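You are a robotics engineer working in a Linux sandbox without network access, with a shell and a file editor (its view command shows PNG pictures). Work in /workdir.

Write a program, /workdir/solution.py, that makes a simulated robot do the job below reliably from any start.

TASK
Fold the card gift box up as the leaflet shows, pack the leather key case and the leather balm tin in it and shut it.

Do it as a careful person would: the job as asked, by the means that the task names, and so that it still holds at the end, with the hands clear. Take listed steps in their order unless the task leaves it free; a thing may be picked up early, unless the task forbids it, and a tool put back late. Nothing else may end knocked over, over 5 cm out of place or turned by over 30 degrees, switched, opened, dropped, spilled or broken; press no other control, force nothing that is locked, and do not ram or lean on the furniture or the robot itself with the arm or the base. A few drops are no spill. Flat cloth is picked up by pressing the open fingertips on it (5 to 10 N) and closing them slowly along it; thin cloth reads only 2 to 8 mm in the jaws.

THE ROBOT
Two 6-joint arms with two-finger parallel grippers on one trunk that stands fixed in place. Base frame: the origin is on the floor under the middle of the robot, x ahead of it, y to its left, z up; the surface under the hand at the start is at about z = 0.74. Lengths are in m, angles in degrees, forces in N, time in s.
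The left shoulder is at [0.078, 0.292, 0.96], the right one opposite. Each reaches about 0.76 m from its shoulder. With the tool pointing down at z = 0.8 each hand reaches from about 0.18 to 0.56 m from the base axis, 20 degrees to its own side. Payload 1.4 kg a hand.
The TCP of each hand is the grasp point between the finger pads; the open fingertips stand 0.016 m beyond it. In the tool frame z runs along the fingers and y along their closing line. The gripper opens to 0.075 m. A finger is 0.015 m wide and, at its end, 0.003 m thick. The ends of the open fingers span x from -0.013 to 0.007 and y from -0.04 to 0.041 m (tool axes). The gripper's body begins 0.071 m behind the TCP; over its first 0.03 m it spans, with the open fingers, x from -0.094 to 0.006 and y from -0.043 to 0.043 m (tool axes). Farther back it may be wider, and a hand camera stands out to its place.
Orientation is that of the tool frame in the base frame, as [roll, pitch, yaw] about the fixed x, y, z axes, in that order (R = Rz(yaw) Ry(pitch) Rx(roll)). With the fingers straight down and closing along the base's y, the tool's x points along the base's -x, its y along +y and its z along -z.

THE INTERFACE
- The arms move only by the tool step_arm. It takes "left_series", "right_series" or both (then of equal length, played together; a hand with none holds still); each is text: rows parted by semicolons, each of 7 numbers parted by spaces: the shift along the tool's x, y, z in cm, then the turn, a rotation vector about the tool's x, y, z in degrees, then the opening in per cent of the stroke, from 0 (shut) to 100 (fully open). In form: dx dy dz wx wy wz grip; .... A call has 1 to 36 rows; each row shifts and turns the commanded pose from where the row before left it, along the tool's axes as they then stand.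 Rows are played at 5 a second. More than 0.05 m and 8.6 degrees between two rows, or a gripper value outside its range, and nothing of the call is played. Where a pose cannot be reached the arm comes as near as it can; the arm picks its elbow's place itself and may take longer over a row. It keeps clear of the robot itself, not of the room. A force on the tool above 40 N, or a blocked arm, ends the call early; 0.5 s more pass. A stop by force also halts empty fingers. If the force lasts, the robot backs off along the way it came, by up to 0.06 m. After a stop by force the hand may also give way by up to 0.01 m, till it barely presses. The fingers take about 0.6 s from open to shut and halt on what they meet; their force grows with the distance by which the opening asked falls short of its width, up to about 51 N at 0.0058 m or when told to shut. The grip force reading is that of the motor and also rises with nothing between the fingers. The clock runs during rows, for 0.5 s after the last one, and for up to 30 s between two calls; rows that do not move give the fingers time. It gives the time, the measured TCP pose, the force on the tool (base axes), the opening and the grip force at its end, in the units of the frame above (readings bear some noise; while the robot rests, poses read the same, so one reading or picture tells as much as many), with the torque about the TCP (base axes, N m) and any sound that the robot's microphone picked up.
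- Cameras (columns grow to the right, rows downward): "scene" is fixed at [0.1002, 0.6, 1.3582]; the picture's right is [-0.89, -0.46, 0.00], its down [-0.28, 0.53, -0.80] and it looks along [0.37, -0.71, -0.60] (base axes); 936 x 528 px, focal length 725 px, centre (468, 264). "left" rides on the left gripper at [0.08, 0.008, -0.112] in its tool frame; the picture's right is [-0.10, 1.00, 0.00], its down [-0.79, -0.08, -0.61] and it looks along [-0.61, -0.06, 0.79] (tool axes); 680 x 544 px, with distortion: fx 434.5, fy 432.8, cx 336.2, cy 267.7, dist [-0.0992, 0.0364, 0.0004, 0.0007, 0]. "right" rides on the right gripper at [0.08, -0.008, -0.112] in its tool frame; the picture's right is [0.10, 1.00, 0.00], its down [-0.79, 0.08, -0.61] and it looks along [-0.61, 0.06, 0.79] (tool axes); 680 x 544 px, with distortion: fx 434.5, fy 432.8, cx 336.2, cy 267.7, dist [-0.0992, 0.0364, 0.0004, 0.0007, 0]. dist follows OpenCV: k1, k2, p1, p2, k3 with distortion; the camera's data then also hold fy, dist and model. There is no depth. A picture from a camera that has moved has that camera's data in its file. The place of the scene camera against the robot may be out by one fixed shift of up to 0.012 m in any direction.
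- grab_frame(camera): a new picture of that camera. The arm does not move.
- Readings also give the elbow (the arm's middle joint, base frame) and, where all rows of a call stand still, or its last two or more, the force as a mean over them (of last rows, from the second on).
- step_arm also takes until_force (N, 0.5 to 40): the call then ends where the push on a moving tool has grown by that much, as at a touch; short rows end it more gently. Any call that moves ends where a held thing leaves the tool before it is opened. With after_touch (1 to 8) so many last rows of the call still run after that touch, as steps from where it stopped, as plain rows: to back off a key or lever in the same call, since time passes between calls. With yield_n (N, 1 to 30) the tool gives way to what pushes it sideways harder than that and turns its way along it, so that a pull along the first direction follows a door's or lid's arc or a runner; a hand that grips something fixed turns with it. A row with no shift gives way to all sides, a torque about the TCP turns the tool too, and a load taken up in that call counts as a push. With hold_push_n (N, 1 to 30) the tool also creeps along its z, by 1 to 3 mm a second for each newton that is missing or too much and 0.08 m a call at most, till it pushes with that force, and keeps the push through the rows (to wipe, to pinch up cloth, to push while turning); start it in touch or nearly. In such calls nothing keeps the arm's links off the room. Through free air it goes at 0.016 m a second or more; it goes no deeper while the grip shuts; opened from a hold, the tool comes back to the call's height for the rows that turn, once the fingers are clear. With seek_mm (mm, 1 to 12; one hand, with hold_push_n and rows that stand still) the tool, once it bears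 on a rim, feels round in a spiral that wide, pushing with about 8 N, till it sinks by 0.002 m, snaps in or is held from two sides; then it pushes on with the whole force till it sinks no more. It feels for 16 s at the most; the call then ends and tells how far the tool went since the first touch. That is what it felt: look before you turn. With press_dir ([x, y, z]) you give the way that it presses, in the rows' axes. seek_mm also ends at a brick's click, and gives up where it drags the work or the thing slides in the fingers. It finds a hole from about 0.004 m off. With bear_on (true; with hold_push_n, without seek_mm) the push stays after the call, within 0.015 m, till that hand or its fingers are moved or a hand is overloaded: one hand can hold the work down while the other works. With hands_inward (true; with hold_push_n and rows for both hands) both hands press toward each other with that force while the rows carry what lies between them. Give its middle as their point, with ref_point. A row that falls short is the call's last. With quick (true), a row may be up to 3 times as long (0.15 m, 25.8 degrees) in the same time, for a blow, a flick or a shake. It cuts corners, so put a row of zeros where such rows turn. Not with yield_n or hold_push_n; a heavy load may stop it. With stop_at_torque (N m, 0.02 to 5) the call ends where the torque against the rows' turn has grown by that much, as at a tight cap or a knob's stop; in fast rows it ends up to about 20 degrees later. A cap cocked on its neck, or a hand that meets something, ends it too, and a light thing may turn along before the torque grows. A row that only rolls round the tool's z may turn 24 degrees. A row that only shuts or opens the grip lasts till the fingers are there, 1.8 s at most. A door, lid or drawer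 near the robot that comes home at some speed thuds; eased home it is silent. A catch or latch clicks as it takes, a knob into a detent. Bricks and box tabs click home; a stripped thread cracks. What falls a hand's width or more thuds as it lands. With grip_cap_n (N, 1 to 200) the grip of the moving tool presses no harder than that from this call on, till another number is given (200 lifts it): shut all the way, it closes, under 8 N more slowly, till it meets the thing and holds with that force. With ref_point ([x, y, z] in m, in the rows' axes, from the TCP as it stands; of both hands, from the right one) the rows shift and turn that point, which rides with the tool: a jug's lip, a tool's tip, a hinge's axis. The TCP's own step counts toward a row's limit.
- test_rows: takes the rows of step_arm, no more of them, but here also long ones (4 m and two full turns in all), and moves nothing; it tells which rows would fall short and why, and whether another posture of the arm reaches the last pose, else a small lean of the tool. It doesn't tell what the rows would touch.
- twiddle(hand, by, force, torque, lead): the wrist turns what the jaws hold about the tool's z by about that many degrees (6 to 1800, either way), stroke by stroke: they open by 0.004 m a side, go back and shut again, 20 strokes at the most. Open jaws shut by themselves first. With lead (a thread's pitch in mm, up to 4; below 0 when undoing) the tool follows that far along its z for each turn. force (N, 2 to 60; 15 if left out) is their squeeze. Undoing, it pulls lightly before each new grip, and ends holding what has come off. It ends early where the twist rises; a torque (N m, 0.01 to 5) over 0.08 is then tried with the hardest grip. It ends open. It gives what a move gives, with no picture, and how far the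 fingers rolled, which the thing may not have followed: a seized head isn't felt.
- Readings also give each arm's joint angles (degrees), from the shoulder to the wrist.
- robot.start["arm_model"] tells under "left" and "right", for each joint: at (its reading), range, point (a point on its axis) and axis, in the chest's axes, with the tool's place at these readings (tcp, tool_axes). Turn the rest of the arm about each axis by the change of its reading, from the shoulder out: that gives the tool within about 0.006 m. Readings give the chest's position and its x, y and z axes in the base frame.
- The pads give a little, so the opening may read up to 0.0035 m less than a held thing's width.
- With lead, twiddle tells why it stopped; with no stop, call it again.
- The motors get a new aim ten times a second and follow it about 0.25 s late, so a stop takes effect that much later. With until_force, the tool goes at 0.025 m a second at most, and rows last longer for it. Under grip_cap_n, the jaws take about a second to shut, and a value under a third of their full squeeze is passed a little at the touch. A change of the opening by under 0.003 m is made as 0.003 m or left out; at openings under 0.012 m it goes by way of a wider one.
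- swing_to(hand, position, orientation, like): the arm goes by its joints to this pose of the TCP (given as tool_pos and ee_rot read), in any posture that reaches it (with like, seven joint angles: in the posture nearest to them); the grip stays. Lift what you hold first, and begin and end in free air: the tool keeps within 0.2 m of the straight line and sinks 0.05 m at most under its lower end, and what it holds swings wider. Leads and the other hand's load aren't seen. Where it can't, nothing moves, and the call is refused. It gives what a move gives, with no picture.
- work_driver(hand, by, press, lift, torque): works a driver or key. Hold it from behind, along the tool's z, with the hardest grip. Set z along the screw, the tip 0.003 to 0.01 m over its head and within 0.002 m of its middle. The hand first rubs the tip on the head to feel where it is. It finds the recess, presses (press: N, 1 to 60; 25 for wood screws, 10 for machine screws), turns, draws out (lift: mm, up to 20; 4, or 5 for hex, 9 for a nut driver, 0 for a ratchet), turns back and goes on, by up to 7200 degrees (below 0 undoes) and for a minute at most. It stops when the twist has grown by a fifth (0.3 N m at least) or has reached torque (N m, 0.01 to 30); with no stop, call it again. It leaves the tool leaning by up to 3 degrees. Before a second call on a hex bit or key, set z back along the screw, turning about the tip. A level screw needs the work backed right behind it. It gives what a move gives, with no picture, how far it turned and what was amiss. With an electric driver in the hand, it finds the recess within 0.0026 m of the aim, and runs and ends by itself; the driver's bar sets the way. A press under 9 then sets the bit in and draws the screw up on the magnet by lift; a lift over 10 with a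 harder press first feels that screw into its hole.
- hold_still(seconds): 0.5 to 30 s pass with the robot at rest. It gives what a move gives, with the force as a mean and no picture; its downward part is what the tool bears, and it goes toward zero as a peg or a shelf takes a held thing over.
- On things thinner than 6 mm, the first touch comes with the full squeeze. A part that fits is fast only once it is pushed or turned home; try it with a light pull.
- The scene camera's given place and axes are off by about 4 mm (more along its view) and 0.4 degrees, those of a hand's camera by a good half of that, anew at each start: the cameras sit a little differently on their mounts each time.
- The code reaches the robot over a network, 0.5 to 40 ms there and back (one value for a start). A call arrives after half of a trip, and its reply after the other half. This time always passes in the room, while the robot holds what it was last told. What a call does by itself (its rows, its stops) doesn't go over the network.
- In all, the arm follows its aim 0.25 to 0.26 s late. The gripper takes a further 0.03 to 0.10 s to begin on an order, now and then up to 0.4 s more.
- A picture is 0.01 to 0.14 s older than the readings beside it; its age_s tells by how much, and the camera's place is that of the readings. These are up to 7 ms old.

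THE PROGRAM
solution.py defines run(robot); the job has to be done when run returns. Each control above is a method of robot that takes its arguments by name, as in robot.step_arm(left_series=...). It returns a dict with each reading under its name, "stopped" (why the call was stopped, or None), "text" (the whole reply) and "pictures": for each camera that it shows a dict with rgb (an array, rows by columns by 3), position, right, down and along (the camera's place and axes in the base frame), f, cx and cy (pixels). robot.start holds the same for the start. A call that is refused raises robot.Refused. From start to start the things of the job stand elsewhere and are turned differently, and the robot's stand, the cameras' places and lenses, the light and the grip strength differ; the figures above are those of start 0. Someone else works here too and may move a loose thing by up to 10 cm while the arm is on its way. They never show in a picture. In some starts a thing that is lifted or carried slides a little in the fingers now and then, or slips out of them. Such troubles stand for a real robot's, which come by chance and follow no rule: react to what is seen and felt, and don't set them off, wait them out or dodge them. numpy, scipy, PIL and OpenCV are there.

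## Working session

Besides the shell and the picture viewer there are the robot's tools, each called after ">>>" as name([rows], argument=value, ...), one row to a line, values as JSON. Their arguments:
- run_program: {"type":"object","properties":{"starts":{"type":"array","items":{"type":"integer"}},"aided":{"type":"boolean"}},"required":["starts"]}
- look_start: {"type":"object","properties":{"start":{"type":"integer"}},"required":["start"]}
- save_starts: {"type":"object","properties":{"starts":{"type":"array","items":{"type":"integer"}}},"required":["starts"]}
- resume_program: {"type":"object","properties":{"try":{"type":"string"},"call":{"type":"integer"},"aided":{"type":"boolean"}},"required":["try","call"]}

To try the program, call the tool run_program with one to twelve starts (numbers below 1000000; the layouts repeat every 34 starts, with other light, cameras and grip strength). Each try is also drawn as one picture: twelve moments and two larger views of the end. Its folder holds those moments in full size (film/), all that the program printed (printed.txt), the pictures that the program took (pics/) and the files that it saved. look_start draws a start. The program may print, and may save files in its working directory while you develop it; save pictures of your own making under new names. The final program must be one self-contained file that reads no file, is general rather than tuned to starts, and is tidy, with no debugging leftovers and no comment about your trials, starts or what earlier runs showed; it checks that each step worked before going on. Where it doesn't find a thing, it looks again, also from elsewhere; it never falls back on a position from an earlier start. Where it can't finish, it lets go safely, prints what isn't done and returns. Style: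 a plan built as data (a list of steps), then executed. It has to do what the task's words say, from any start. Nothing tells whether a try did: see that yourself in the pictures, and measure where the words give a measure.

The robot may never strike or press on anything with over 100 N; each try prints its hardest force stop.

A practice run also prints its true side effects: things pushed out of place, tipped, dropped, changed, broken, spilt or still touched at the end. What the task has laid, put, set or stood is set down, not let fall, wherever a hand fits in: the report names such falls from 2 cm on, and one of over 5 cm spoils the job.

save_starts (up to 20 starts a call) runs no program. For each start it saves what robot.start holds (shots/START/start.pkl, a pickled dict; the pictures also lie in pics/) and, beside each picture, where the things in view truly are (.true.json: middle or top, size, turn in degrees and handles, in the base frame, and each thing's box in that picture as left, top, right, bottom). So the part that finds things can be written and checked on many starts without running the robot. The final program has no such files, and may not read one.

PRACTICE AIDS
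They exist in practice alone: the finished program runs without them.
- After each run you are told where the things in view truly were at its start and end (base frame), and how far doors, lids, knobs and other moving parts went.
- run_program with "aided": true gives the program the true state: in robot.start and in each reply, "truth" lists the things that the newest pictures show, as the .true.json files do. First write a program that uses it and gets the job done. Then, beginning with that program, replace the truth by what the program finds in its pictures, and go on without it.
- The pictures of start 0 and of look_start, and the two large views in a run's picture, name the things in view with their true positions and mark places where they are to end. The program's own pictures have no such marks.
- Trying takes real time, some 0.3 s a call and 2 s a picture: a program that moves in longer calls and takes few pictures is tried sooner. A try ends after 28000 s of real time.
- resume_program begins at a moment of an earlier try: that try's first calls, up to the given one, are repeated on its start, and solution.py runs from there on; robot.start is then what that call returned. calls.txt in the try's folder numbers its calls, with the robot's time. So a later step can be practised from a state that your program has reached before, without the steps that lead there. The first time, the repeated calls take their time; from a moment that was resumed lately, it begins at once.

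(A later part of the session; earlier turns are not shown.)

```bash
cd /workdir; ls src; wc -l src/*.py; python3 dev/brief.py 055_start65 "fold the other side" | cut -c1-170 | grep -v "relieve\|back_off" | head -120
```

```text
a_geo.py
b_arm.py
c_box.py
d_see.py
e_find.py
f_job.py
g_meet.py
h_job.py
z_dev.py
   109 src/a_geo.py
   292 src/b_arm.py
    87 src/c_box.py
   253 src/d_see.py
   208 src/e_find.py
   289 src/f_job.py
   157 src/g_meet.py
   769 src/h_job.py
   127 src/z_dev.py
  2291 total
== 055_start65
STEP fold the other side up call 116 t=263 07:57:48
 117 take_wall:2 R[-88 4 27] a[-1 -1 3] F[2 1 1] g1.9/58 | 419 -195 179 
 118 carry_box:7 R[-87 3 29] a[-5 -5 1] F[3 9 2] g1.9/58 | 407 -29 138 s+=2 fe+=-135 s-=100 tilt13
 119 let_go:1 R[-107 -7 77] a[-1 3 -2] F[-6 -14 0] g45.0/0 | 389 -30 144 fe+=-35 s-=84 tilt6
 chose grip:1 R (180, 20, 0) room 25
 121 look R m0.039 s5089 408 -28 139 s+=62 | err [-15 -13] -5.2 s+=1 m0.067 
 121 look R m0.006 s5307 427 3 138 s+=73 s-=81 | err [-11 -49] -5.4 s+=1 s-=84 m0.067 
 chose grip:1 R (180, 20, 0) room 25
 122 stand_up:10 R[85 -57 63] a[2 -2 2] F[0 1 2] g33.3/0 | 388 -30 144 tilt7
 127 stand_up:18 R[76 -50 25] a[-1 -14 13] F[0 -1 -2] g0.0/44 | 385 -35 144 fe+=-13 tilt4
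PRINT Trying to fold the other side up: the side+ has not come up
 136 look L m0.001 s3666 388 -37 143 s+=-2 s-=77 | err [-3 0] -1.0 s+=1 s-=84 m0.002 
 138 take_wall:2 R[-88 38 24] a[0 -2 6] F[1 2 0] g1.9/58 | 392 -37 142 s-=81 tilt2
 139 carry_box:7 R[-88 39 24] a[2 -1 6] F[0 0 0] g1.9/58 | 420 -31 137 tilt2
 140 let_go:1 R[-95 38 74] a[1 1 0] F[1 0 -3] g44.6/0 | 420 -31 137 fe+=-6 tilt1
 chose grip:1 R (180, 20, 0) room 25
 142 look R m0.000 s5580 420 -29 137 s+=6 | err [1 -1] -0.2 s+=1 m0.000 
 chose grip:1 R (180, 10, -25) room 27
 143 prise:11 R[111 25 6] a[2 -1 3] F[0 -1 2] g74.7/0 | 420 -31 137 tilt1
 146 prise:14 R[111 27 -1] a[2 -3 2] F[2 -1 20] g74.6/0 | 420 -31 137 fe+=-0 
 147 prise:17 R[106 26 -1] a[1 -3 2] F[4 -2 19] g64.3/12 | 420 -31 137 
 148 prise:25 R[109 26 10] a[-4 -3 4] F[4 1 19] g47.5/13 | 420 -31 137 s+=28 fe+=-2 
 149 prise:33 R[103 31 -6] a[-12 -24 7] F[4 4 10] g71.8/0 | 389 -33 133 s+=7 fe+=-23 tilt47
 150 prise:17 R[85 30 -22] a[-8 -37 23] F[6 2 13] g29.9/0 | 374 -35 133 tilt46
 151 prise:34 R[-6 -34 31] a[2 -1 0] F[0 1 -2] g35.8/0 | 294 41 71 fr=-4 to=-2 in=-2 s+=10 fe+=-17 tilt68
 TEXT 152 heard: thud
 153 look R m0.000 s-3 106 257 135 s+=13 | err [238 99] 34.4 s+=10 m0.806 
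 155 look R m0.000 s-3 136 251 138 s+=13 | err [227 71] 37.6 s+=10 m0.380 
 158 look L m0.000 s-19 155 -341 88 s+=42 | err [-359 159] -12.6 s+=10 m0.776 
 161 look R m0.000 s0 140 -316 138 s+=12 | err [-332 170] 37.0 s+=10 m0.361 
 164 look L m0.000 s0 430 -804 136 s+=14 | err [-864 -27] 35.8 s+=10 m0.850 
 167 look R m0.000 s0 248 -226 107 s+=102 | err [-263 47] 6.5 s+=10 m0.656 
 170 look L m0.000 s-0 254 127 137 s+=0 | err [84 -23] 36.4 s+=10 m0.214 
PRINT Trying to fold the other side up: the box does not show as it should
 179 look L m0.000 s-11 128 -351 93 s+=40 s-=81 | err [-364 188] -7.7 s+=10 s-=80 m0.777 
 182 look R m0.000 s-2 138 246 135 s+=13 s-=84 | err [221 69] 34.6 s+=10 s-=80 m0.388 
 185 look L m0.000 s0 17 -33 136 s+=12 s-=87 | err [-31 240] 35.4 s+=10 s-=80 m0.843 
 188 look R m0.000 s-0 154 173 140 s+=13 s-=71 | err [147 67] 39.9 s+=10 s-=80 m0.359 
 191 look L m0.000 s-11 244 46 138 s+=13 s-=102 | err [5 1] 37.9 s+=10 s-=80 m0.210 
 194 look R m0.000 s0 228 -228 142 s+=14 s-=82 | err [-261 67] 41.3 s+=10 s-=80 m0.658 
PRINT Trying to fold the other side up: the box does not show as it should
 203 look L m0.000 s-8 95 -391 114 s+=34 s-=99 | err [-397 228] 13.8 s+=10 s-=80 m0.763 
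 206 look R m0.000 s-2 134 254 137 s+=13 s-=79 | err [231 73] 36.4 s+=10 s-=80 m0.392 
 209 look L m0.000 s-3 59 -168 100 s+=67 s-=80 | err [-171 223] -0.6 s+=10 s-=80 m0.849 
 212 look R m0.000 s-1 153 174 137 s+=13 s-=80 | err [148 68] 36.7 s+=10 s-=80 m0.361 
 215 look L m0.000 s-0 262 123 134 s+=14 s-=80 | err [78 -30] 33.9 s+=10 s-=80 m0.208 
 218 look R m0.000 s0 249 -208 137 s+=13 s-=79 | err [-245 43] 36.5 s+=10 s-=80 m0.665 
PRINT Trying to fold the other side up: the box does not show as it should
GAVE UP fold the other side up
```

View /workdir/runs/055_start65/film.png

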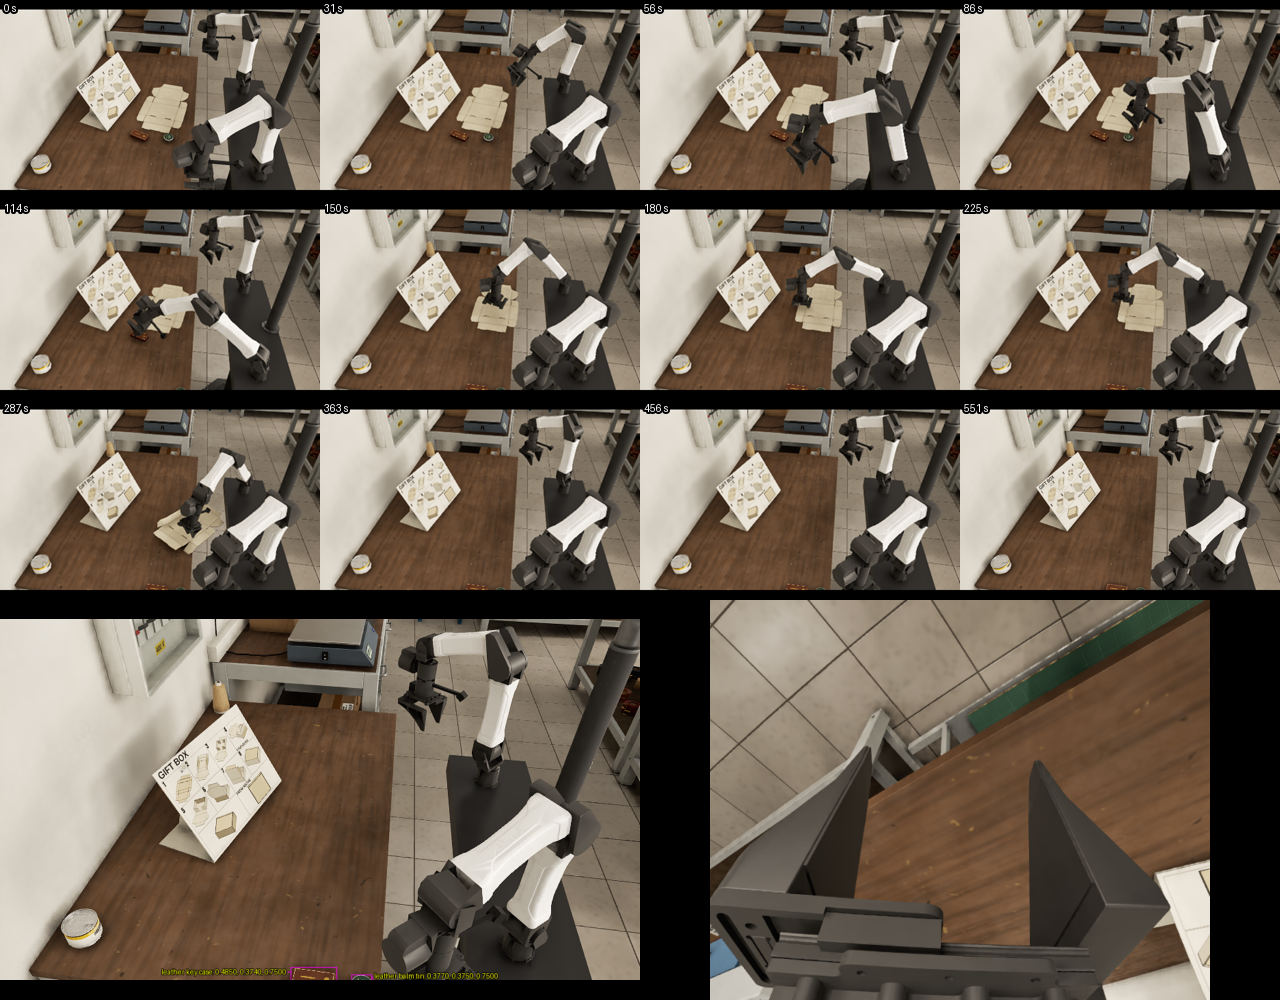

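```bash
cd /workdir; cat src/h_job.py
```

```text
# ---------------------------------------------------------------- the job

# Where the middle of the panel that the box rests on lies for a piece of work.
# x counts from the line along which work is done; inside is the least that it keeps from the table's edge.
Lie = namedtuple('Lie', 'x y yaw inside resting', defaults=['base'])
CLEAR = 45.0            # how far a hand draws back to be clear of a wall


def require(condition, complaint):
    if not condition:
        raise Failure(complaint)


class Job(Bench):

    # ------------------------------------------------------------ moving the box

    @property
    def line(self):
        """How far ahead work is done: in good reach and short of the leaflet."""
        leaflet = carry(self.table.leaflet, [(0, LEAFLET_WIDTH / 2, 0), (0, -LEAFLET_WIDTH / 2, 0)])[:, 0].min()
        return min(400, leaflet - 175)

    def off_leaflet(self, box):
        lack = max(15 - to_leaflet(self.table, box.corners()).min(), 0)
        return box.at(pose(-lack / cos(LEAFLET_LEAN) * self.table.leaflet[:3, 0]) @ box.place)

    def lying(self, lie):
        x = max(self.line + lie.x, self.table.near + lie.inside)
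        place = box_at(x, lie.y, lie.yaw) @ shift(y=-MIDDLES[lie.resting])
        return self.off_leaflet(self.box.at(place, lie.resting))

    def take_wall(self, arm, name, how):
        T = by_wall(self.box, name, how)
        self.rig.play(self.travel(arm, T @ shift(z=-CLEAR), 50).wait(1).to(T, step=14).to(gap=0, rows=4), grip_cap_n=SQUEEZE)
        require(1 < arm.gap < 13, 'the %s hand has missed the wall' % arm.side)

    def carry_box(self, arm, path):
        """Slides and tips the box, which the hand holds, through the lies of a path."""
        way, held = Way(arm), inv(self.box.panels()['base']) @ arm.aim.pose
        level = abs(path[-1].panels()['base'][2, 2] - self.box.panels()['base'][2, 2]) < 0.01
        for box in path[1:]:
            way.add(box.panels()['base'] @ held, push=-1.5 * Z * level)
        self.box = path[-1]
        self.rig.play(way.wait(2), carrying=True)

    def let_go(self, arm):
        self.rig.play(Way(arm).to(push=0 * Z, rows=2).wait(3, 45).to(arm.aim.pose @ shift(z=-CLEAR)))

    def path_to(self, lie):
        """The lies on the way to one; before a wide turn the box is drawn into good reach."""
        stops = [self.box, self.lying(lie)]
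        if abs(wrap(lie.yaw - yaw_of(self.box.place))) > 60:
            stops.insert(1, self.lying(lie._replace(yaw=yaw_of(self.box.place), inside=55)))
        return [self.box] + [self.off_leaflet(box) for leg in zip(stops, stops[1:]) for box in lies_between(*leg)]

    def stretch(self, arm, grip, path):
        """Up to which lie of a path the hand can take the box, if it holds a wall so."""
        last = 0
        for k, box in enumerate(path):
            T = by_wall(box, *grip)
            clear = self.room(arm, T @ shift(z=-CLEAR)) > 4
            if self.room(arm, T) < 8 or not (clear or k):
                break
            last = k if clear else last
        return last

    def bring(self, lie, slack=25.0):
        """Takes the box by an upright wall and moves it, in as many goes as the reach asks, till it lies so."""
        walls = ['front'] if self.box.angles['inner'] > 60 else [name for name in SIDES if self.box.angles[name] > 70]
        options = [(arm, (name, how)) for how in ways_across((0, 12, -12, 24, 36), (0, 15, -15, 35, -35))
                   for name in walls if fits_in(name, how) for arm in (self.left, self.right)]
        for _ in range(6):
            goal = self.lying(lie)
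            short = (goal.middle - self.box.middle)[0] * (self.box.middle[0] < self.table.near + lie.inside)
            if lies_near(self.box, goal, slack) and short < 8:
                return
            path, last = self.path_to(lie), 0
            for option in options:
                if last < len(path) - 1 and self.stretch(*option, path) > last:
                    (arm, grip), last = option, self.stretch(*option, path)
            require(last, 'no hand reaches a wall')
            self.park(self.other(arm))
            self.take_wall(arm, *grip)
            self.carry_box(arm, path[:last + 1])
            self.let_go(arm)
            if last < len(path) - 1:
                self.inspect(arm)
        raise Failure('the box does not get to its place')

    def stances(self, arm, spot):
        home = homeward(arm, carry(self.box.place, (*spot, 0)))
        return [(spot, home + by, dip) for dip in (0, 12, 24, 36) for by in (0, 30, -30, 60, -60, 90, -90)]

    def pin(self, arm, stances, beside, force):
        """Pins the card to the table with shut fingertips, clear of the poses that the other hand will take."""
        stance = self.choose(arm, stances, lambda stance: [standing(self.box, *stance) @ shift(z=-back)
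                                                           for back in (0, 75)], beside)
        T = standing(self.box, *stance)
        self.rig.play(self.travel(arm, T @ shift(z=-75), 0).to(pose(8 * Z) @ T, step=20))
        self.rig.settle(arm, within=2)
        self.rig.play(Way(arm).to(T, rows=2).to(push=-force * Z, rows=3))

    def unpin(self, arm):
        self.rig.play(Way(arm).to(push=0 * Z, rows=3).to(arm.aim.pose @ shift(z=-75)))

    def drag(self, arm, run):
        """Slides the flat blank along under the open fingertips."""
        stances = [stance for spot in ((0, 0), (0, 90), (0, -90), (0, 180)) for stance in self.stances(arm, spot)]
        stance = self.choose(arm, sorted(stances, key=lambda stance: stance[2]), lambda stance: [
            pose(by) @ standing(self.box, *stance) for by in (0 * run, run)])
        T = standing(self.box, *stance)
        self.park(self.other(arm))
        self.rig.play(self.travel(arm, pose(12 * Z) @ T, STROKE).to(T, rows=2).to(push=-12 * Z, rows=3)
                      .to(push=3.5 * unit(run) - 12 * Z, rows=2).by(run, step=12).wait(1))
        lack = np.clip((arm.aim.pose - arm.pose)[:3, 3] @ unit(run), 0, 35)
        self.rig.play(Way(arm).by(lack * unit(run), step=12).wait(1))
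        arm.stay()
        self.rig.play(Way(arm).add(push=-8 * Z).to(push=0 * Z, rows=3).by(30 * Z))
        self.box = self.box.at(pose(run) @ self.box.place)

    # ------------------------------------------------------------ the sides, the wings and the flap

    def prise(self, arm, name, how):
        """Pins the parent with one finger and rolls the panel's edge up with the other, so that it stays a little raised."""
        def rolled(roll, gap, lift=0.0):
            T = at_crease(frame, how, roll, -back + (gap / 2 + 1) * cos(roll), (gap / 2 + 1) * sin(roll) + lift)
            pinned = carry(frame, (how[2], -back + 12 * (roll < 0), 0)) - T[:3, 3]
            push = -frame[:3, 1:3] @ (2, 23 - 3 * (self.attempt % 2))
            return T, np.r_[push, np.cross(pinned, push)]

        frame, length, angle = self.box.crease(name), length_of(name), self.box.angles[name]
        back = min(STROKE - 10 - length, 16)
        wide, above = back + length + 10, 6 + length * sin(angle)
        self.rig.play(self.travel(arm, rolled(-2.3, wide, above + 19)[0], wide).to(rolled(-2.3, wide, above)[0], step=8))
        self.rig.settle(arm)
        T, push = rolled(-2.3, wide)
        self.rig.play(Way(arm).to(T, step=4).to(push=push, rows=3).wait(2))
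        for _ in range(2):
            T, push = rolled(-2.3, back + length * cos(angle))
            self.rig.play(Way(arm).to(T, 0, push, rows=3).wait(3), grip_cap_n=13)
            if arm.gap < length - 4:
                break
            back = np.clip(arm.gap - length * cos(angle), 1, 22)
            way, wide = Way(arm), min(back + length + 8, STROKE)
            for roll in steps(-2.3, 20, 4):
                T, push = rolled(roll, back * cos(roll) + np.sqrt(length**2 - (back * sin(roll))**2))
                way.add(T, 0, push)
            self.rig.play(way.wait(6))
            if arm.gap < length - 8:
                break
            angle = 0.45 * (angle + 27)
            way = Way(arm)
            for roll in (20, 20, 15, 9, 3, -2.3):
                T, push = rolled(roll, wide)
                way.add(T, wide, push)
            self.rig.play(way.wait(1))
        self.rig.play(Way(arm).to(gap=arm.gap + 6, push=0 * Z, rows=4).by(30 * Z), grip_cap_n=SQUEEZE)
        self.box = self.box.bent({name: angle})

    def stand_up(self, arm, name, how):
        """Shuts the fingers on a raised panel: its edge stays on the outer finger while the inner one climbs it."""
        def astride(bent, lift=0.0):
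            climbed = length - bite / sin(min(bent, max(angle, 65)))
            gap = (length - climbed) * cos(bent)
            return at_crease(frame, how, 0, climbed * cos(bent) + gap / 2, climbed * sin(bent) + lift), gap

        frame, length, angle = self.box.crease(name), length_of(name), self.box.angles[name]
        bite = length * sin(min(angle, 18))
        T, gap = astride(angle)
        self.rig.play(self.travel(arm, astride(angle, bite + 12)[0], min(gap + 28, STROKE)))
        self.rig.settle(arm, within=1.5)
        way = Way(arm).to(T, step=7).wait(1).to(push=-8 * frame[:3, 2] * (angle < 19), rows=3)
        for opening in steps(way.last.gap, gap, 5):
            way.add(gap=opening)
        for bent in np.geomspace(angle, 90, 17)[1:]:
            T, gap = astride(bent)
            way.add(T, max(gap - 5, 0), -7 * frame[:3, 2])
        self.rig.play(way.to(gap=0, rows=2).to(push=-3 * frame[:3, 2], rows=2).wait(3))
        require(1 < arm.gap < 10, 'the %s has not come up' % name)

    def overbend(self, arm, name, how, peak):
        """Holds an upright panel so far over that it springs back to where it is wanted.

        Tells whether the fingers held it far enough from the crease to get there.
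        """
        frame, length, rest = self.box.crease(name), length_of(name), max(KEPT * peak, 87)
        grip = np.clip(carry(inv(frame), arm.pose[:3, 3])[2], length - 24, length - 8)
        way = Way(arm).to(by_faces(frame, how, 90, grip), rows=2).wait(2)
        for bent in steps(90, peak + 2, 6):
            way.add(*bending(frame, how, bent, peak, grip, length))
        self.rig.play(way.wait(2))
        self.rig.rest(5)
        way = Way(arm)
        for bent in steps(peak + 2, rest, 6):
            way.add(*bending(frame, how, bent, peak, grip, length)[:2], -2 * frame[:3, 2])
        self.rig.play(way.wait(1).to(gap=45, push=0 * Z, rows=3).to(by_faces(frame, how, rest, length + 15)))
        self.box = self.box.bent({name: KEPT * peak})
        return grip > 26.5

    def ways_to_fold(self, box, name):
        """The ways to set the fingers across a crease in which the inner one has the table well under it."""
        return [how for how in ways_across((10, 0, 20, -10, 30), (0,) if name.startswith('wing') else (0, 25, -25))
                if carry(box.crease(name), (how[2], -16, 0))[0] > self.table.near + 22]

    def fold_up(self, arm, name, peak):
        """Folds a side, a wing or the flap up where the box lies."""
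        def grip():
            return self.choose(arm, self.ways_to_fold(self.box, name), lambda how: folding(self.box, name, how, peak),
                               enough=18)

        heading = yaw_of(self.box.crease(name)) + grip()[0]
        self.inspect(arm, [name], heading, 6)
        for _ in range(3):
            if self.box.angles[name] < 14.5:
                self.prise(arm, name, grip())
                felt = self.box.angles[name]
                self.inspect(arm, [name], heading, 6)
                self.box = self.box.bent({name: max(self.box.angles[name], felt - (5 if name in SIDES else 2))})
        require(self.box.angles[name] > 11, 'the edge of the %s does not lift' % name)
        for _ in range(2):
            how = grip()
            self.stand_up(arm, name, how)
            well_held = self.overbend(arm, name, how, peak)
            self.inspect(arm, [name], heading)
            if well_held and self.box.angles[name] > KEPT * peak - 9:
                return
        raise Failure('the %s has sprung back' % name)

    def handiest_side(self, box, peak):
        """The hand and the side that are best for each other as the blank lies, and the room that they have.

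        A side that has been raised already goes first.
        """
        names = [name for name in SIDES if box.angles[name] > 10] or SIDES
        rooms = {(arm, name): self.roomiest(arm, self.ways_to_fold(box, name)[:18],
                                            lambda how: folding(box, name, how, peak), enough=20)[1]
                 for arm in (self.right, self.left) for name in names}
        best = max(rooms, key=lambda pair: min(rooms[pair], 20))
        return *best, rooms[best]

    def place_to_fold(self, peak):
        """The nearest lie of the blank that leaves ample room to fold a side, else the best; with the hand and its room."""
        x, y = self.box.place[:2, 3]
        line, best = max(self.line, self.table.near + 92), (None, None, -np.inf)
        runs = [np.array([line + dx - x, to - y, 0]) for dx in (50, 30, 0, -30) for to in range(-200, 61, 65)]
        for run in sorted(runs, key=norm):
            box = self.off_leaflet(self.box.at(pose(run) @ self.box.place))
            arm, _, room = self.handiest_side(box, peak)
            if room > best[2]:
                best = box, arm, room
            if room >= 20:
                break
        return best

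    def fold_first_side(self, peak):
        """Drags the blank to where a hand has room to fold one of its sides, and folds that."""
        arm, name, room = self.handiest_side(self.box, peak)
        for _ in range(5):
            if room > 14:
                break
            goal, arm_there, room_there = self.place_to_fold(peak)
            if room > max(3, room_there - 3):
                break
            self.drag(arm_there, (goal.place - self.box.place)[:3, 3])
            self.hover(arm_there, carry(self.box.place, (0, 30, 0)), height=180)
            if not self.look(arm_there, [self.box], (30, 5), {}):
                self.relocate((), arm_there)
            arm, name, room = self.handiest_side(self.box, peak)
        self.fold_side(arm, name, peak)

    def fold_side(self, arm, name, peak):
        self.fold_up(arm, name, peak)
        self.box = self.box.bent({'front ear' + name[-1]: -10, 'back ear' + name[-1]: -10})

    def fold_second_side(self, lie, peak):
        if max(self.box.angles[name] for name in SIDES) < 75:
            self.fold_first_side(peak)
        self.bring(lie)
        self.fold_side(self.right, min(SIDES, key=self.box.angles.get), peak)

    def fold_on_lid(self, side, name, lie, peak):
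        self.bring(lie, 35)
        self.fold_up(self.rig.arms[side], name, peak)

    # ------------------------------------------------------------ the ears

    def turn_ear(self, arm, name, how, peak):
        angle, rest = self.box.angles[name], KEPT * peak
        self.rig.play(self.travel(arm, by_top_edge(self.box, name, how, angle, CLEAR), 36))
< truncated lines 291-508 >
...r one."""
        askews = (0, 30, -30, 60, -60, 90) if name == 'balm tin' else (0, 15, -15, 28, -28)
        grips = [(askew + flip, dip, roll) for dip in dips for roll in rolls for askew in askews for flip in (0, 180)]
        return [how for how in grips if self.clearance(name, around(self.things[name], how)) > 6]

    def draw_near(self, name):
        """Slides a thing toward the left shoulder, under the shut fingertips of the hand that reaches it best."""
        place, (length, width, height, _) = self.things[name], THINGS[name]
        tops = [carry(place, (end * (length - width) / 2, 0, height + 3)) for end in (0, 1, -1)]
        run = 65 * unit((shoulder('left') - place[:3, 3]) * (1, 1, 0))
        touches = {arm: [hand_pose(top, homeward(arm, top) + by, dip)
                         for dip in (20, 35, 45, 51) for top in tops for by in (0, 20, -20)] for arm in (self.left, self.right)}
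        arm = max(touches, key=lambda arm: min(self.roomiest(arm, touches[arm], lambda T: [T])[1], 12))
        T = self.choose(arm, touches[arm], lambda T: [T, pose(run) @ T])
        self.park(self.other(arm))
        self.rig.play(self.travel(arm, pose(12 * Z) @ T, 0).to(T, rows=2).to(push=-6 * Z, rows=3).by(run, step=10).wait(1)
                      .to(push=0 * Z, rows=3).by(30 * Z))
        self.things[name] = pose(run) @ place

    def within_reach(self, name):
        """Finds a thing, and draws it nearer till the left hand can take it."""
        place = self.find(name)
        for _ in range(2):
            if self.roomiest(self.left, self.grips_on(name), lambda how: [around(place, how)], enough=6)[1] < 6:
                self.draw_near(name)
                place = self.find(name)
        return place

    def take(self, name, how):
        arm, place = self.left, self.things[name]
        self.rig.play(self.travel(arm, around(place, how, 35), STROKE))
        self.rig.settle(arm, within=1.5)
        self.rig.play(Way(arm).to(around(place, how), step=10).wait(1))
        require(arm.lack < 9, 'a finger has landed on the %s' % name)
        self.rig.play(Way(arm).to(gap=0, rows=6), grip_cap_n=25)
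        require(abs(arm.gap - THINGS[name].width) < 9, 'the %s is not between the fingers' % name)

    def put_aside(self, name, x):
        """Slides a thing to the left, out of the way of the box; over the other one it is lifted."""
        arm, start = self.left, self.within_reach(name)
        if start[1, 3] > 340 and abs(start[0, 3] - self.table.near) > 45:
            return
        others = [(other, place) for other, place in self.things.items() if other != name]

        def free(place, margin):
            outline = carry(place, block(*np.outer(THINGS[name][:2], np.linspace(-0.5, 0.5, 5)), [0]))
            return all(to_thing(*other, outline).min() > margin for other in others)

        x, y = max(340, self.table.near + 55) + x, np.clip(self.table.left - 55, 345, 375)
        goals = [on_table(x + by, y, 0 if name == 'key case' else yaw_of(start)) for by in (0, 30, 60, 100, 150)]
        goal = next((goal for goal in goals if free(goal, 18)), goals[-1])

        def ends(option):
            (askew, dip, roll), end = option
            square = 180 * round(askew / 180) if name == 'key case' else askew
            return around(start, (askew, dip, roll)), around(goal @ turn(Z, end), (square, dip, roll))

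        option = self.choose(arm, [(how, end) for how in self.grips_on(name) for end in (0, 180, 25, -25, 155, -155)], ends)
        self.take(name, option[0])
        first, last = ends(option)
        clear = all(free(blend(start, goal @ turn(Z, 180 * round(wrap(yaw_of(start) - yaw_of(goal)) / 180)), share), 12)
                    for share in steps(0.15, 1, 0.1))
        lift = (3 if clear else 28) * Z
        self.things[name] = goal @ turn(Z, option[1])
        self.rig.play(Way(arm).by(lift, step=10).swing(pose(lift) @ last, step=20).to(last, step=10).wait(2), carrying=True)
        self.rig.play(Way(arm).to(gap=STROKE, rows=3).by(50 * Z), grip_cap_n=SQUEEZE)
        require(self.find(name)[1, 3] > 320, 'the %s has not come along' % name)

    def is_packed(self, name):
        x, y, _ = carry(inv(self.box.place), self.things[name][:3, 3])
        return abs(x) < 65 and abs(y) < 45

    def pack(self, name, spot):
        """Lifts a thing over the wall and sets it down on a spot of the base, the key case with its length from front to back."""
        arm = self.left
        start = self.find(name)
        if self.is_packed(name):
            return
        goal = self.box.place @ shift(*spot, CARD / 2)
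        grips = self.grips_on(name, (0, 10, 20, 30), (0,))

        def poses(option):
            how, end = option
            return [around(start, how), around(start, how, 64), around(goal, (end, *how[1:]), 62), around(goal, (end, *how[1:]))]

        option = self.choose(arm, [(how, end) for how in grips for end in (90, 270)], poses)
        self.take(name, option[0])
        _, lifted, above, down = poses(option)
        self.rig.play(Way(arm).to(lifted, step=20).swing(above, step=30), carrying=True)
        self.things[name] = goal @ turn(Z, 90)
        self.rig.settle(arm, within=1.5)
        self.rig.play(Way(arm).to(pose(5 * Z) @ down, step=15).to(down, push=-2 * Z, rows=3).wait(1), carrying=True)
        require(arm.lack < 12, 'the %s does not go in' % name)
        self.rig.play(Way(arm).to(gap=arm.gap + 10, push=0 * Z, rows=4).by(85 * Z, step=20), grip_cap_n=SQUEEZE)
        self.find(name, CARD)
        require(self.is_packed(name), 'the %s is not in the box' % name)

    # ------------------------------------------------------------ shutting

    def on_arc(self, arm):
        """How far from the lid's hinge the fingertips are, and how far the lid under them has swung."""
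        _, y, z = carry(inv(self.box.place), arm.pose[:3, 3]) - LID_HINGE
        return np.hypot(y, z), bearing(y, z) + 1.5

    def follow_lid(self, arm, radius):
        """Takes the box to have slid with the fingertips that rest on its lid. Returns how far the lid has swung."""
        _, y, z = carry(inv(self.box.place), arm.pose[:3, 3]) - LID_HINGE
        self.box = self.box.at(self.box.place @ shift(y=y + np.sqrt(max(radius**2 - z**2, 0))))
        return self.on_arc(arm)[1]

    def lowering(self, arm, degrees):
        """The hand's aim when the lid under it has swung on by so much."""
        tip = carry(self.box.place @ turn(X, degrees, LID_HINGE) @ inv(self.box.place), arm.aim.pose[:3, 3])
        return pose(tip, arm.aim.pose[:3, :3])

    def swing_lid(self, arm, how):
        outward, way = -self.box.place[:3, 1], Way(arm)
        for at in steps(BACK_RESTS, AJAR, 7):
            push = np.interp(at, (40, 90, 150), (0, 1.5, 3.5)) * (sin(at) * outward + cos(at) * Z)
            way.add(on_lid(self.box, how, at), push=push)
        self.rig.play(way.wait(2))
        for _ in range(3):
            if self.on_arc(arm)[1] < AJAR - 3:
                self.rig.play(Way(arm).to(self.lowering(arm, min(AJAR - self.on_arc(arm)[1], 8)), rows=2).wait(1))
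        require(abs(self.on_arc(arm)[1] - AJAR) < 9, 'the lid does not swing over')
        arm.stay()

    def tuck_flap(self, tucker, how, arm):
        """One hand bends the flap in behind the front wall, while the other presses the lid down till the flap is caught."""
        def lack():
            return (at_flap(self.box, how, swung, TUCKED) - tucker.pose)[:3, 3] @ -outward

        outward, (radius, swung) = -self.box.place[:3, 1], self.on_arc(arm)
        self.rig.play(Way(arm).add(push=0.6 * outward - 4 * Z),
                      Way(tucker).wait(2).to(push=0 * Z, rows=3).to(at_front(self.box, how, -68, 59, 48))
                      .to(at_front(self.box, how, -102, 66, 30)).to(at_flap(self.box, how, swung, 55, 16)))
        self.rig.settle(tucker, within=1.5)
        swung = self.follow_lid(arm, radius)
        way = Way(tucker).to(at_flap(self.box, how, swung, 55), rows=2)
        for bent in steps(55, TUCKED, 7):
            way.add(at_flap(self.box, how, swung, bent), push=-np.interp(bent, (55, 85), (0, 4.5)) * outward)
        self.rig.play(way.wait(1), Way(arm).wait(2).to(push=2.5 * outward - 6.5 * Z, rows=6))
        for force in (8, 10, 12, 14, 16, 18):
            swung = self.follow_lid(arm, radius)
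            for _ in range(2):
                if swung < 163 and lack() > 2.5:
                    self.rig.play(Way(tucker).by(-min(lack(), 8) * outward, rows=2).wait(1))
                    swung = self.follow_lid(arm, radius)
            if swung > 163:
                return radius
            require(lack() < 7, 'the flap does not bend in')
            arm.stay()
            self.rig.play(Way(arm).add(push=2.5 * outward - (force - 2) * Z)
                          .to(self.lowering(arm, 8), push=2.5 * outward - force * Z, rows=4).wait(1))
        require(self.follow_lid(arm, radius) > 161, 'the flap does not go in')
        return radius

    def shut(self):
        """One hand swings the lid over and presses it home; the other pins the box, then tucks the flap in."""
        tucker, arm = self.left, self.right
        self.inspect(tucker, ['back', 'lid'], doubt=5)
        tuck = self.choose(tucker, ways_across((0, 10, -10, 20)), lambda how: [
            at_front(self.box, how, -62, 54, 45), at_flap(self.box, how, AJAR, 55, 16),
            at_flap(self.box, how, AJAR, TUCKED), at_front(self.box, how, -130, 110, 30)])
        how = self.choose(arm, ways_across((0, 10, -10, 20), (15, 0)), lambda how: [
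            on_lid(self.box, how, BACK_RESTS, 20) @ shift(z=-100)] + [on_lid(self.box, how, at) for at in (BACK_RESTS, 90, 150, 180)])
        behind, above = on_lid(self.box, how, BACK_RESTS, 20), at_front(self.box, tuck, -62, 64, 45)
        self.rig.play(self.travel(tucker, above @ shift(z=-60), 0).to(above), self.travel(arm, behind @ shift(z=-100), 0))
        self.rig.settle(tucker)
        self.rig.play(Way(tucker).by(-10 * Z, rows=2).to(push=-16 * Z, rows=3), Way(arm).to(behind))
        self.swing_lid(arm, how)
        radius = self.tuck_flap(tucker, tuck, arm)
        swung = self.follow_lid(arm, radius)
        arm.stay()
        tucker.stay()
        self.rig.play(Way(tucker).wait(1).to(at_front(self.box, tuck, -75, 70, 25), rows=3)
                      .to(at_front(self.box, tuck, -130, 110, 30)),
                      Way(arm).add(push=-7 * Z).wait(3).to(self.lowering(arm, 182 - swung), push=-11 * Z, rows=5).wait(2))
        self.rig.rest(5)
        self.follow_lid(arm, radius)
        self.rig.play(Way(arm).to(push=0 * Z, rows=5).by(30 * Z, step=8))
        self.box = self.box.bent({'back': 89, 'lid': 92, 'flap': 88})
        self.inspect(tucker, ['back', 'lid'], yaw_of(self.box.place))
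        require(self.box.angles['back'] + self.box.angles['lid'] > 172, 'the lid has sprung open')

    # ------------------------------------------------------------ carrying out a plan

    def relieve(self, arm):
        arm.stay()
        arm.trim = np.zeros(6)
        self.rig.play(Way(arm).wait(2))

    def back_off(self, arm):
        way = Way(arm).wait(3, min(arm.gap + 25, STROKE) if arm.gap > 1 else 0)
        if self.box and arm.pose[2, 3] < TABLE + self.box.top:
            backs = np.linspace(60 + 130 * norm(arm.pose[:2, 2]), 0, 6)
            way.to(next((T for T in (arm.pose @ shift(z=-back) for back in backs) if self.room(arm, T) > 0), arm.pose))
        self.rig.play(way, grip_cap_n=SQUEEZE)

    def withdraw(self):
        """Lets go of whatever the hands hold or press, and takes them out of the way."""
        for arm in (self.right, self.left):
            for act, hand in ((self.relieve, self.other(arm)), (self.relieve, arm), (self.back_off, arm), (self.park, arm)):
                try:
                    act(hand)
                except (Failure, self.rig.robot.Refused) as trouble:
                    print('While letting go: %s' % trouble)

    def carry_out(self, step):
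        """Tries a step till it has worked, each time from what then shows. Tells whether it did."""
        for self.attempt in range(ATTEMPTS):
            try:
                if self.attempt and step.act is not Job.survey:
                    self.relocate(step.creases, self.left)
                step.act(self, **step.details)
                return True
            except (Failure, self.rig.robot.Refused) as trouble:
                print('Trying to %s: %s' % (step.what, trouble))
                self.withdraw()
        return False


# ---------------------------------------------------------------- the plan

# creases names those that the step may leave at any angle if it goes wrong.
Step = namedtuple('Step', 'what act details creases', defaults=[{}, ()])
ATTEMPTS = 6
FRONT_EARS, BACK_EARS = ('front ear+', 'front ear-'), ('back ear+', 'back ear-')
ON_LID = Lie(-10, -60, 143, 92, 'back')

PLAN = [
    Step('find the blank, the leaflet and the things', Job.survey),
    Step('put the balm tin aside', Job.put_aside, dict(name='balm tin', x=0)),
    Step('put the key case aside', Job.put_aside, dict(name='key case', x=105)),
    Step('fold one side up', Job.fold_first_side, dict(peak=149), SIDES),
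    Step('fold the other side up', Job.fold_second_side, dict(lie=Lie(0, -30, 137, 90), peak=149), SIDES),
    Step('turn the front ears in', Job.turn_ears, dict(
        side='left', ears=FRONT_EARS, lie=Lie(0, 75, 177, 50), spots=((0, 180), (0, 225), (0, 140)), peak=153), FRONT_EARS),
    Step('turn the back ears in', Job.turn_ears, dict(
        side='right', ears=BACK_EARS, lie=Lie(0, -95, 189, 50), spots=((0, -150), (0, -165)), peak=156), BACK_EARS),
    Step('raise the front wall', Job.raise_front, dict(lie=Lie(5, -30, 180, 60)), ('front',)),
    Step('roll the front wall over the ears', Job.roll_front, {}, ('front',)),
    Step('press its tabs home', Job.lock_front),
    Step('raise the back wall', Job.raise_back, dict(lie=Lie(0, 10, 180, 60), then=ON_LID), ('back',)),
    Step('fold the near wing', Job.fold_on_lid, dict(side='right', name='wing+', lie=ON_LID, peak=160), ('wing+',)),
    Step('fold the far wing', Job.fold_on_lid, dict(side='right', name='wing-', lie=ON_LID, peak=160), ('wing-',)),
    Step('fold the flap', Job.fold_on_lid, dict(side='left', name='flap', lie=ON_LID, peak=104), ('flap',)),
    Step('stand the box on its base', Job.stand, dict(lie=Lie(0, 20, 180, 80)), ('back',)),
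    Step('pack the key case', Job.pack, dict(name='key case', spot=(-36, 3))),
    Step('pack the balm tin', Job.pack, dict(name='balm tin', spot=(30, 3))),
    Step('shut the box', Job.shut, {}, ('back', 'lid')),
]


def run(robot):
    job = Job(robot)
    for number, step in enumerate(PLAN):
        if not job.carry_out(step):
            print('Not done: %s.' % '; '.join(later.what for later in PLAN[number:]))
            return
    job.withdraw()
    print('The box is folded, packed and shut.')
```

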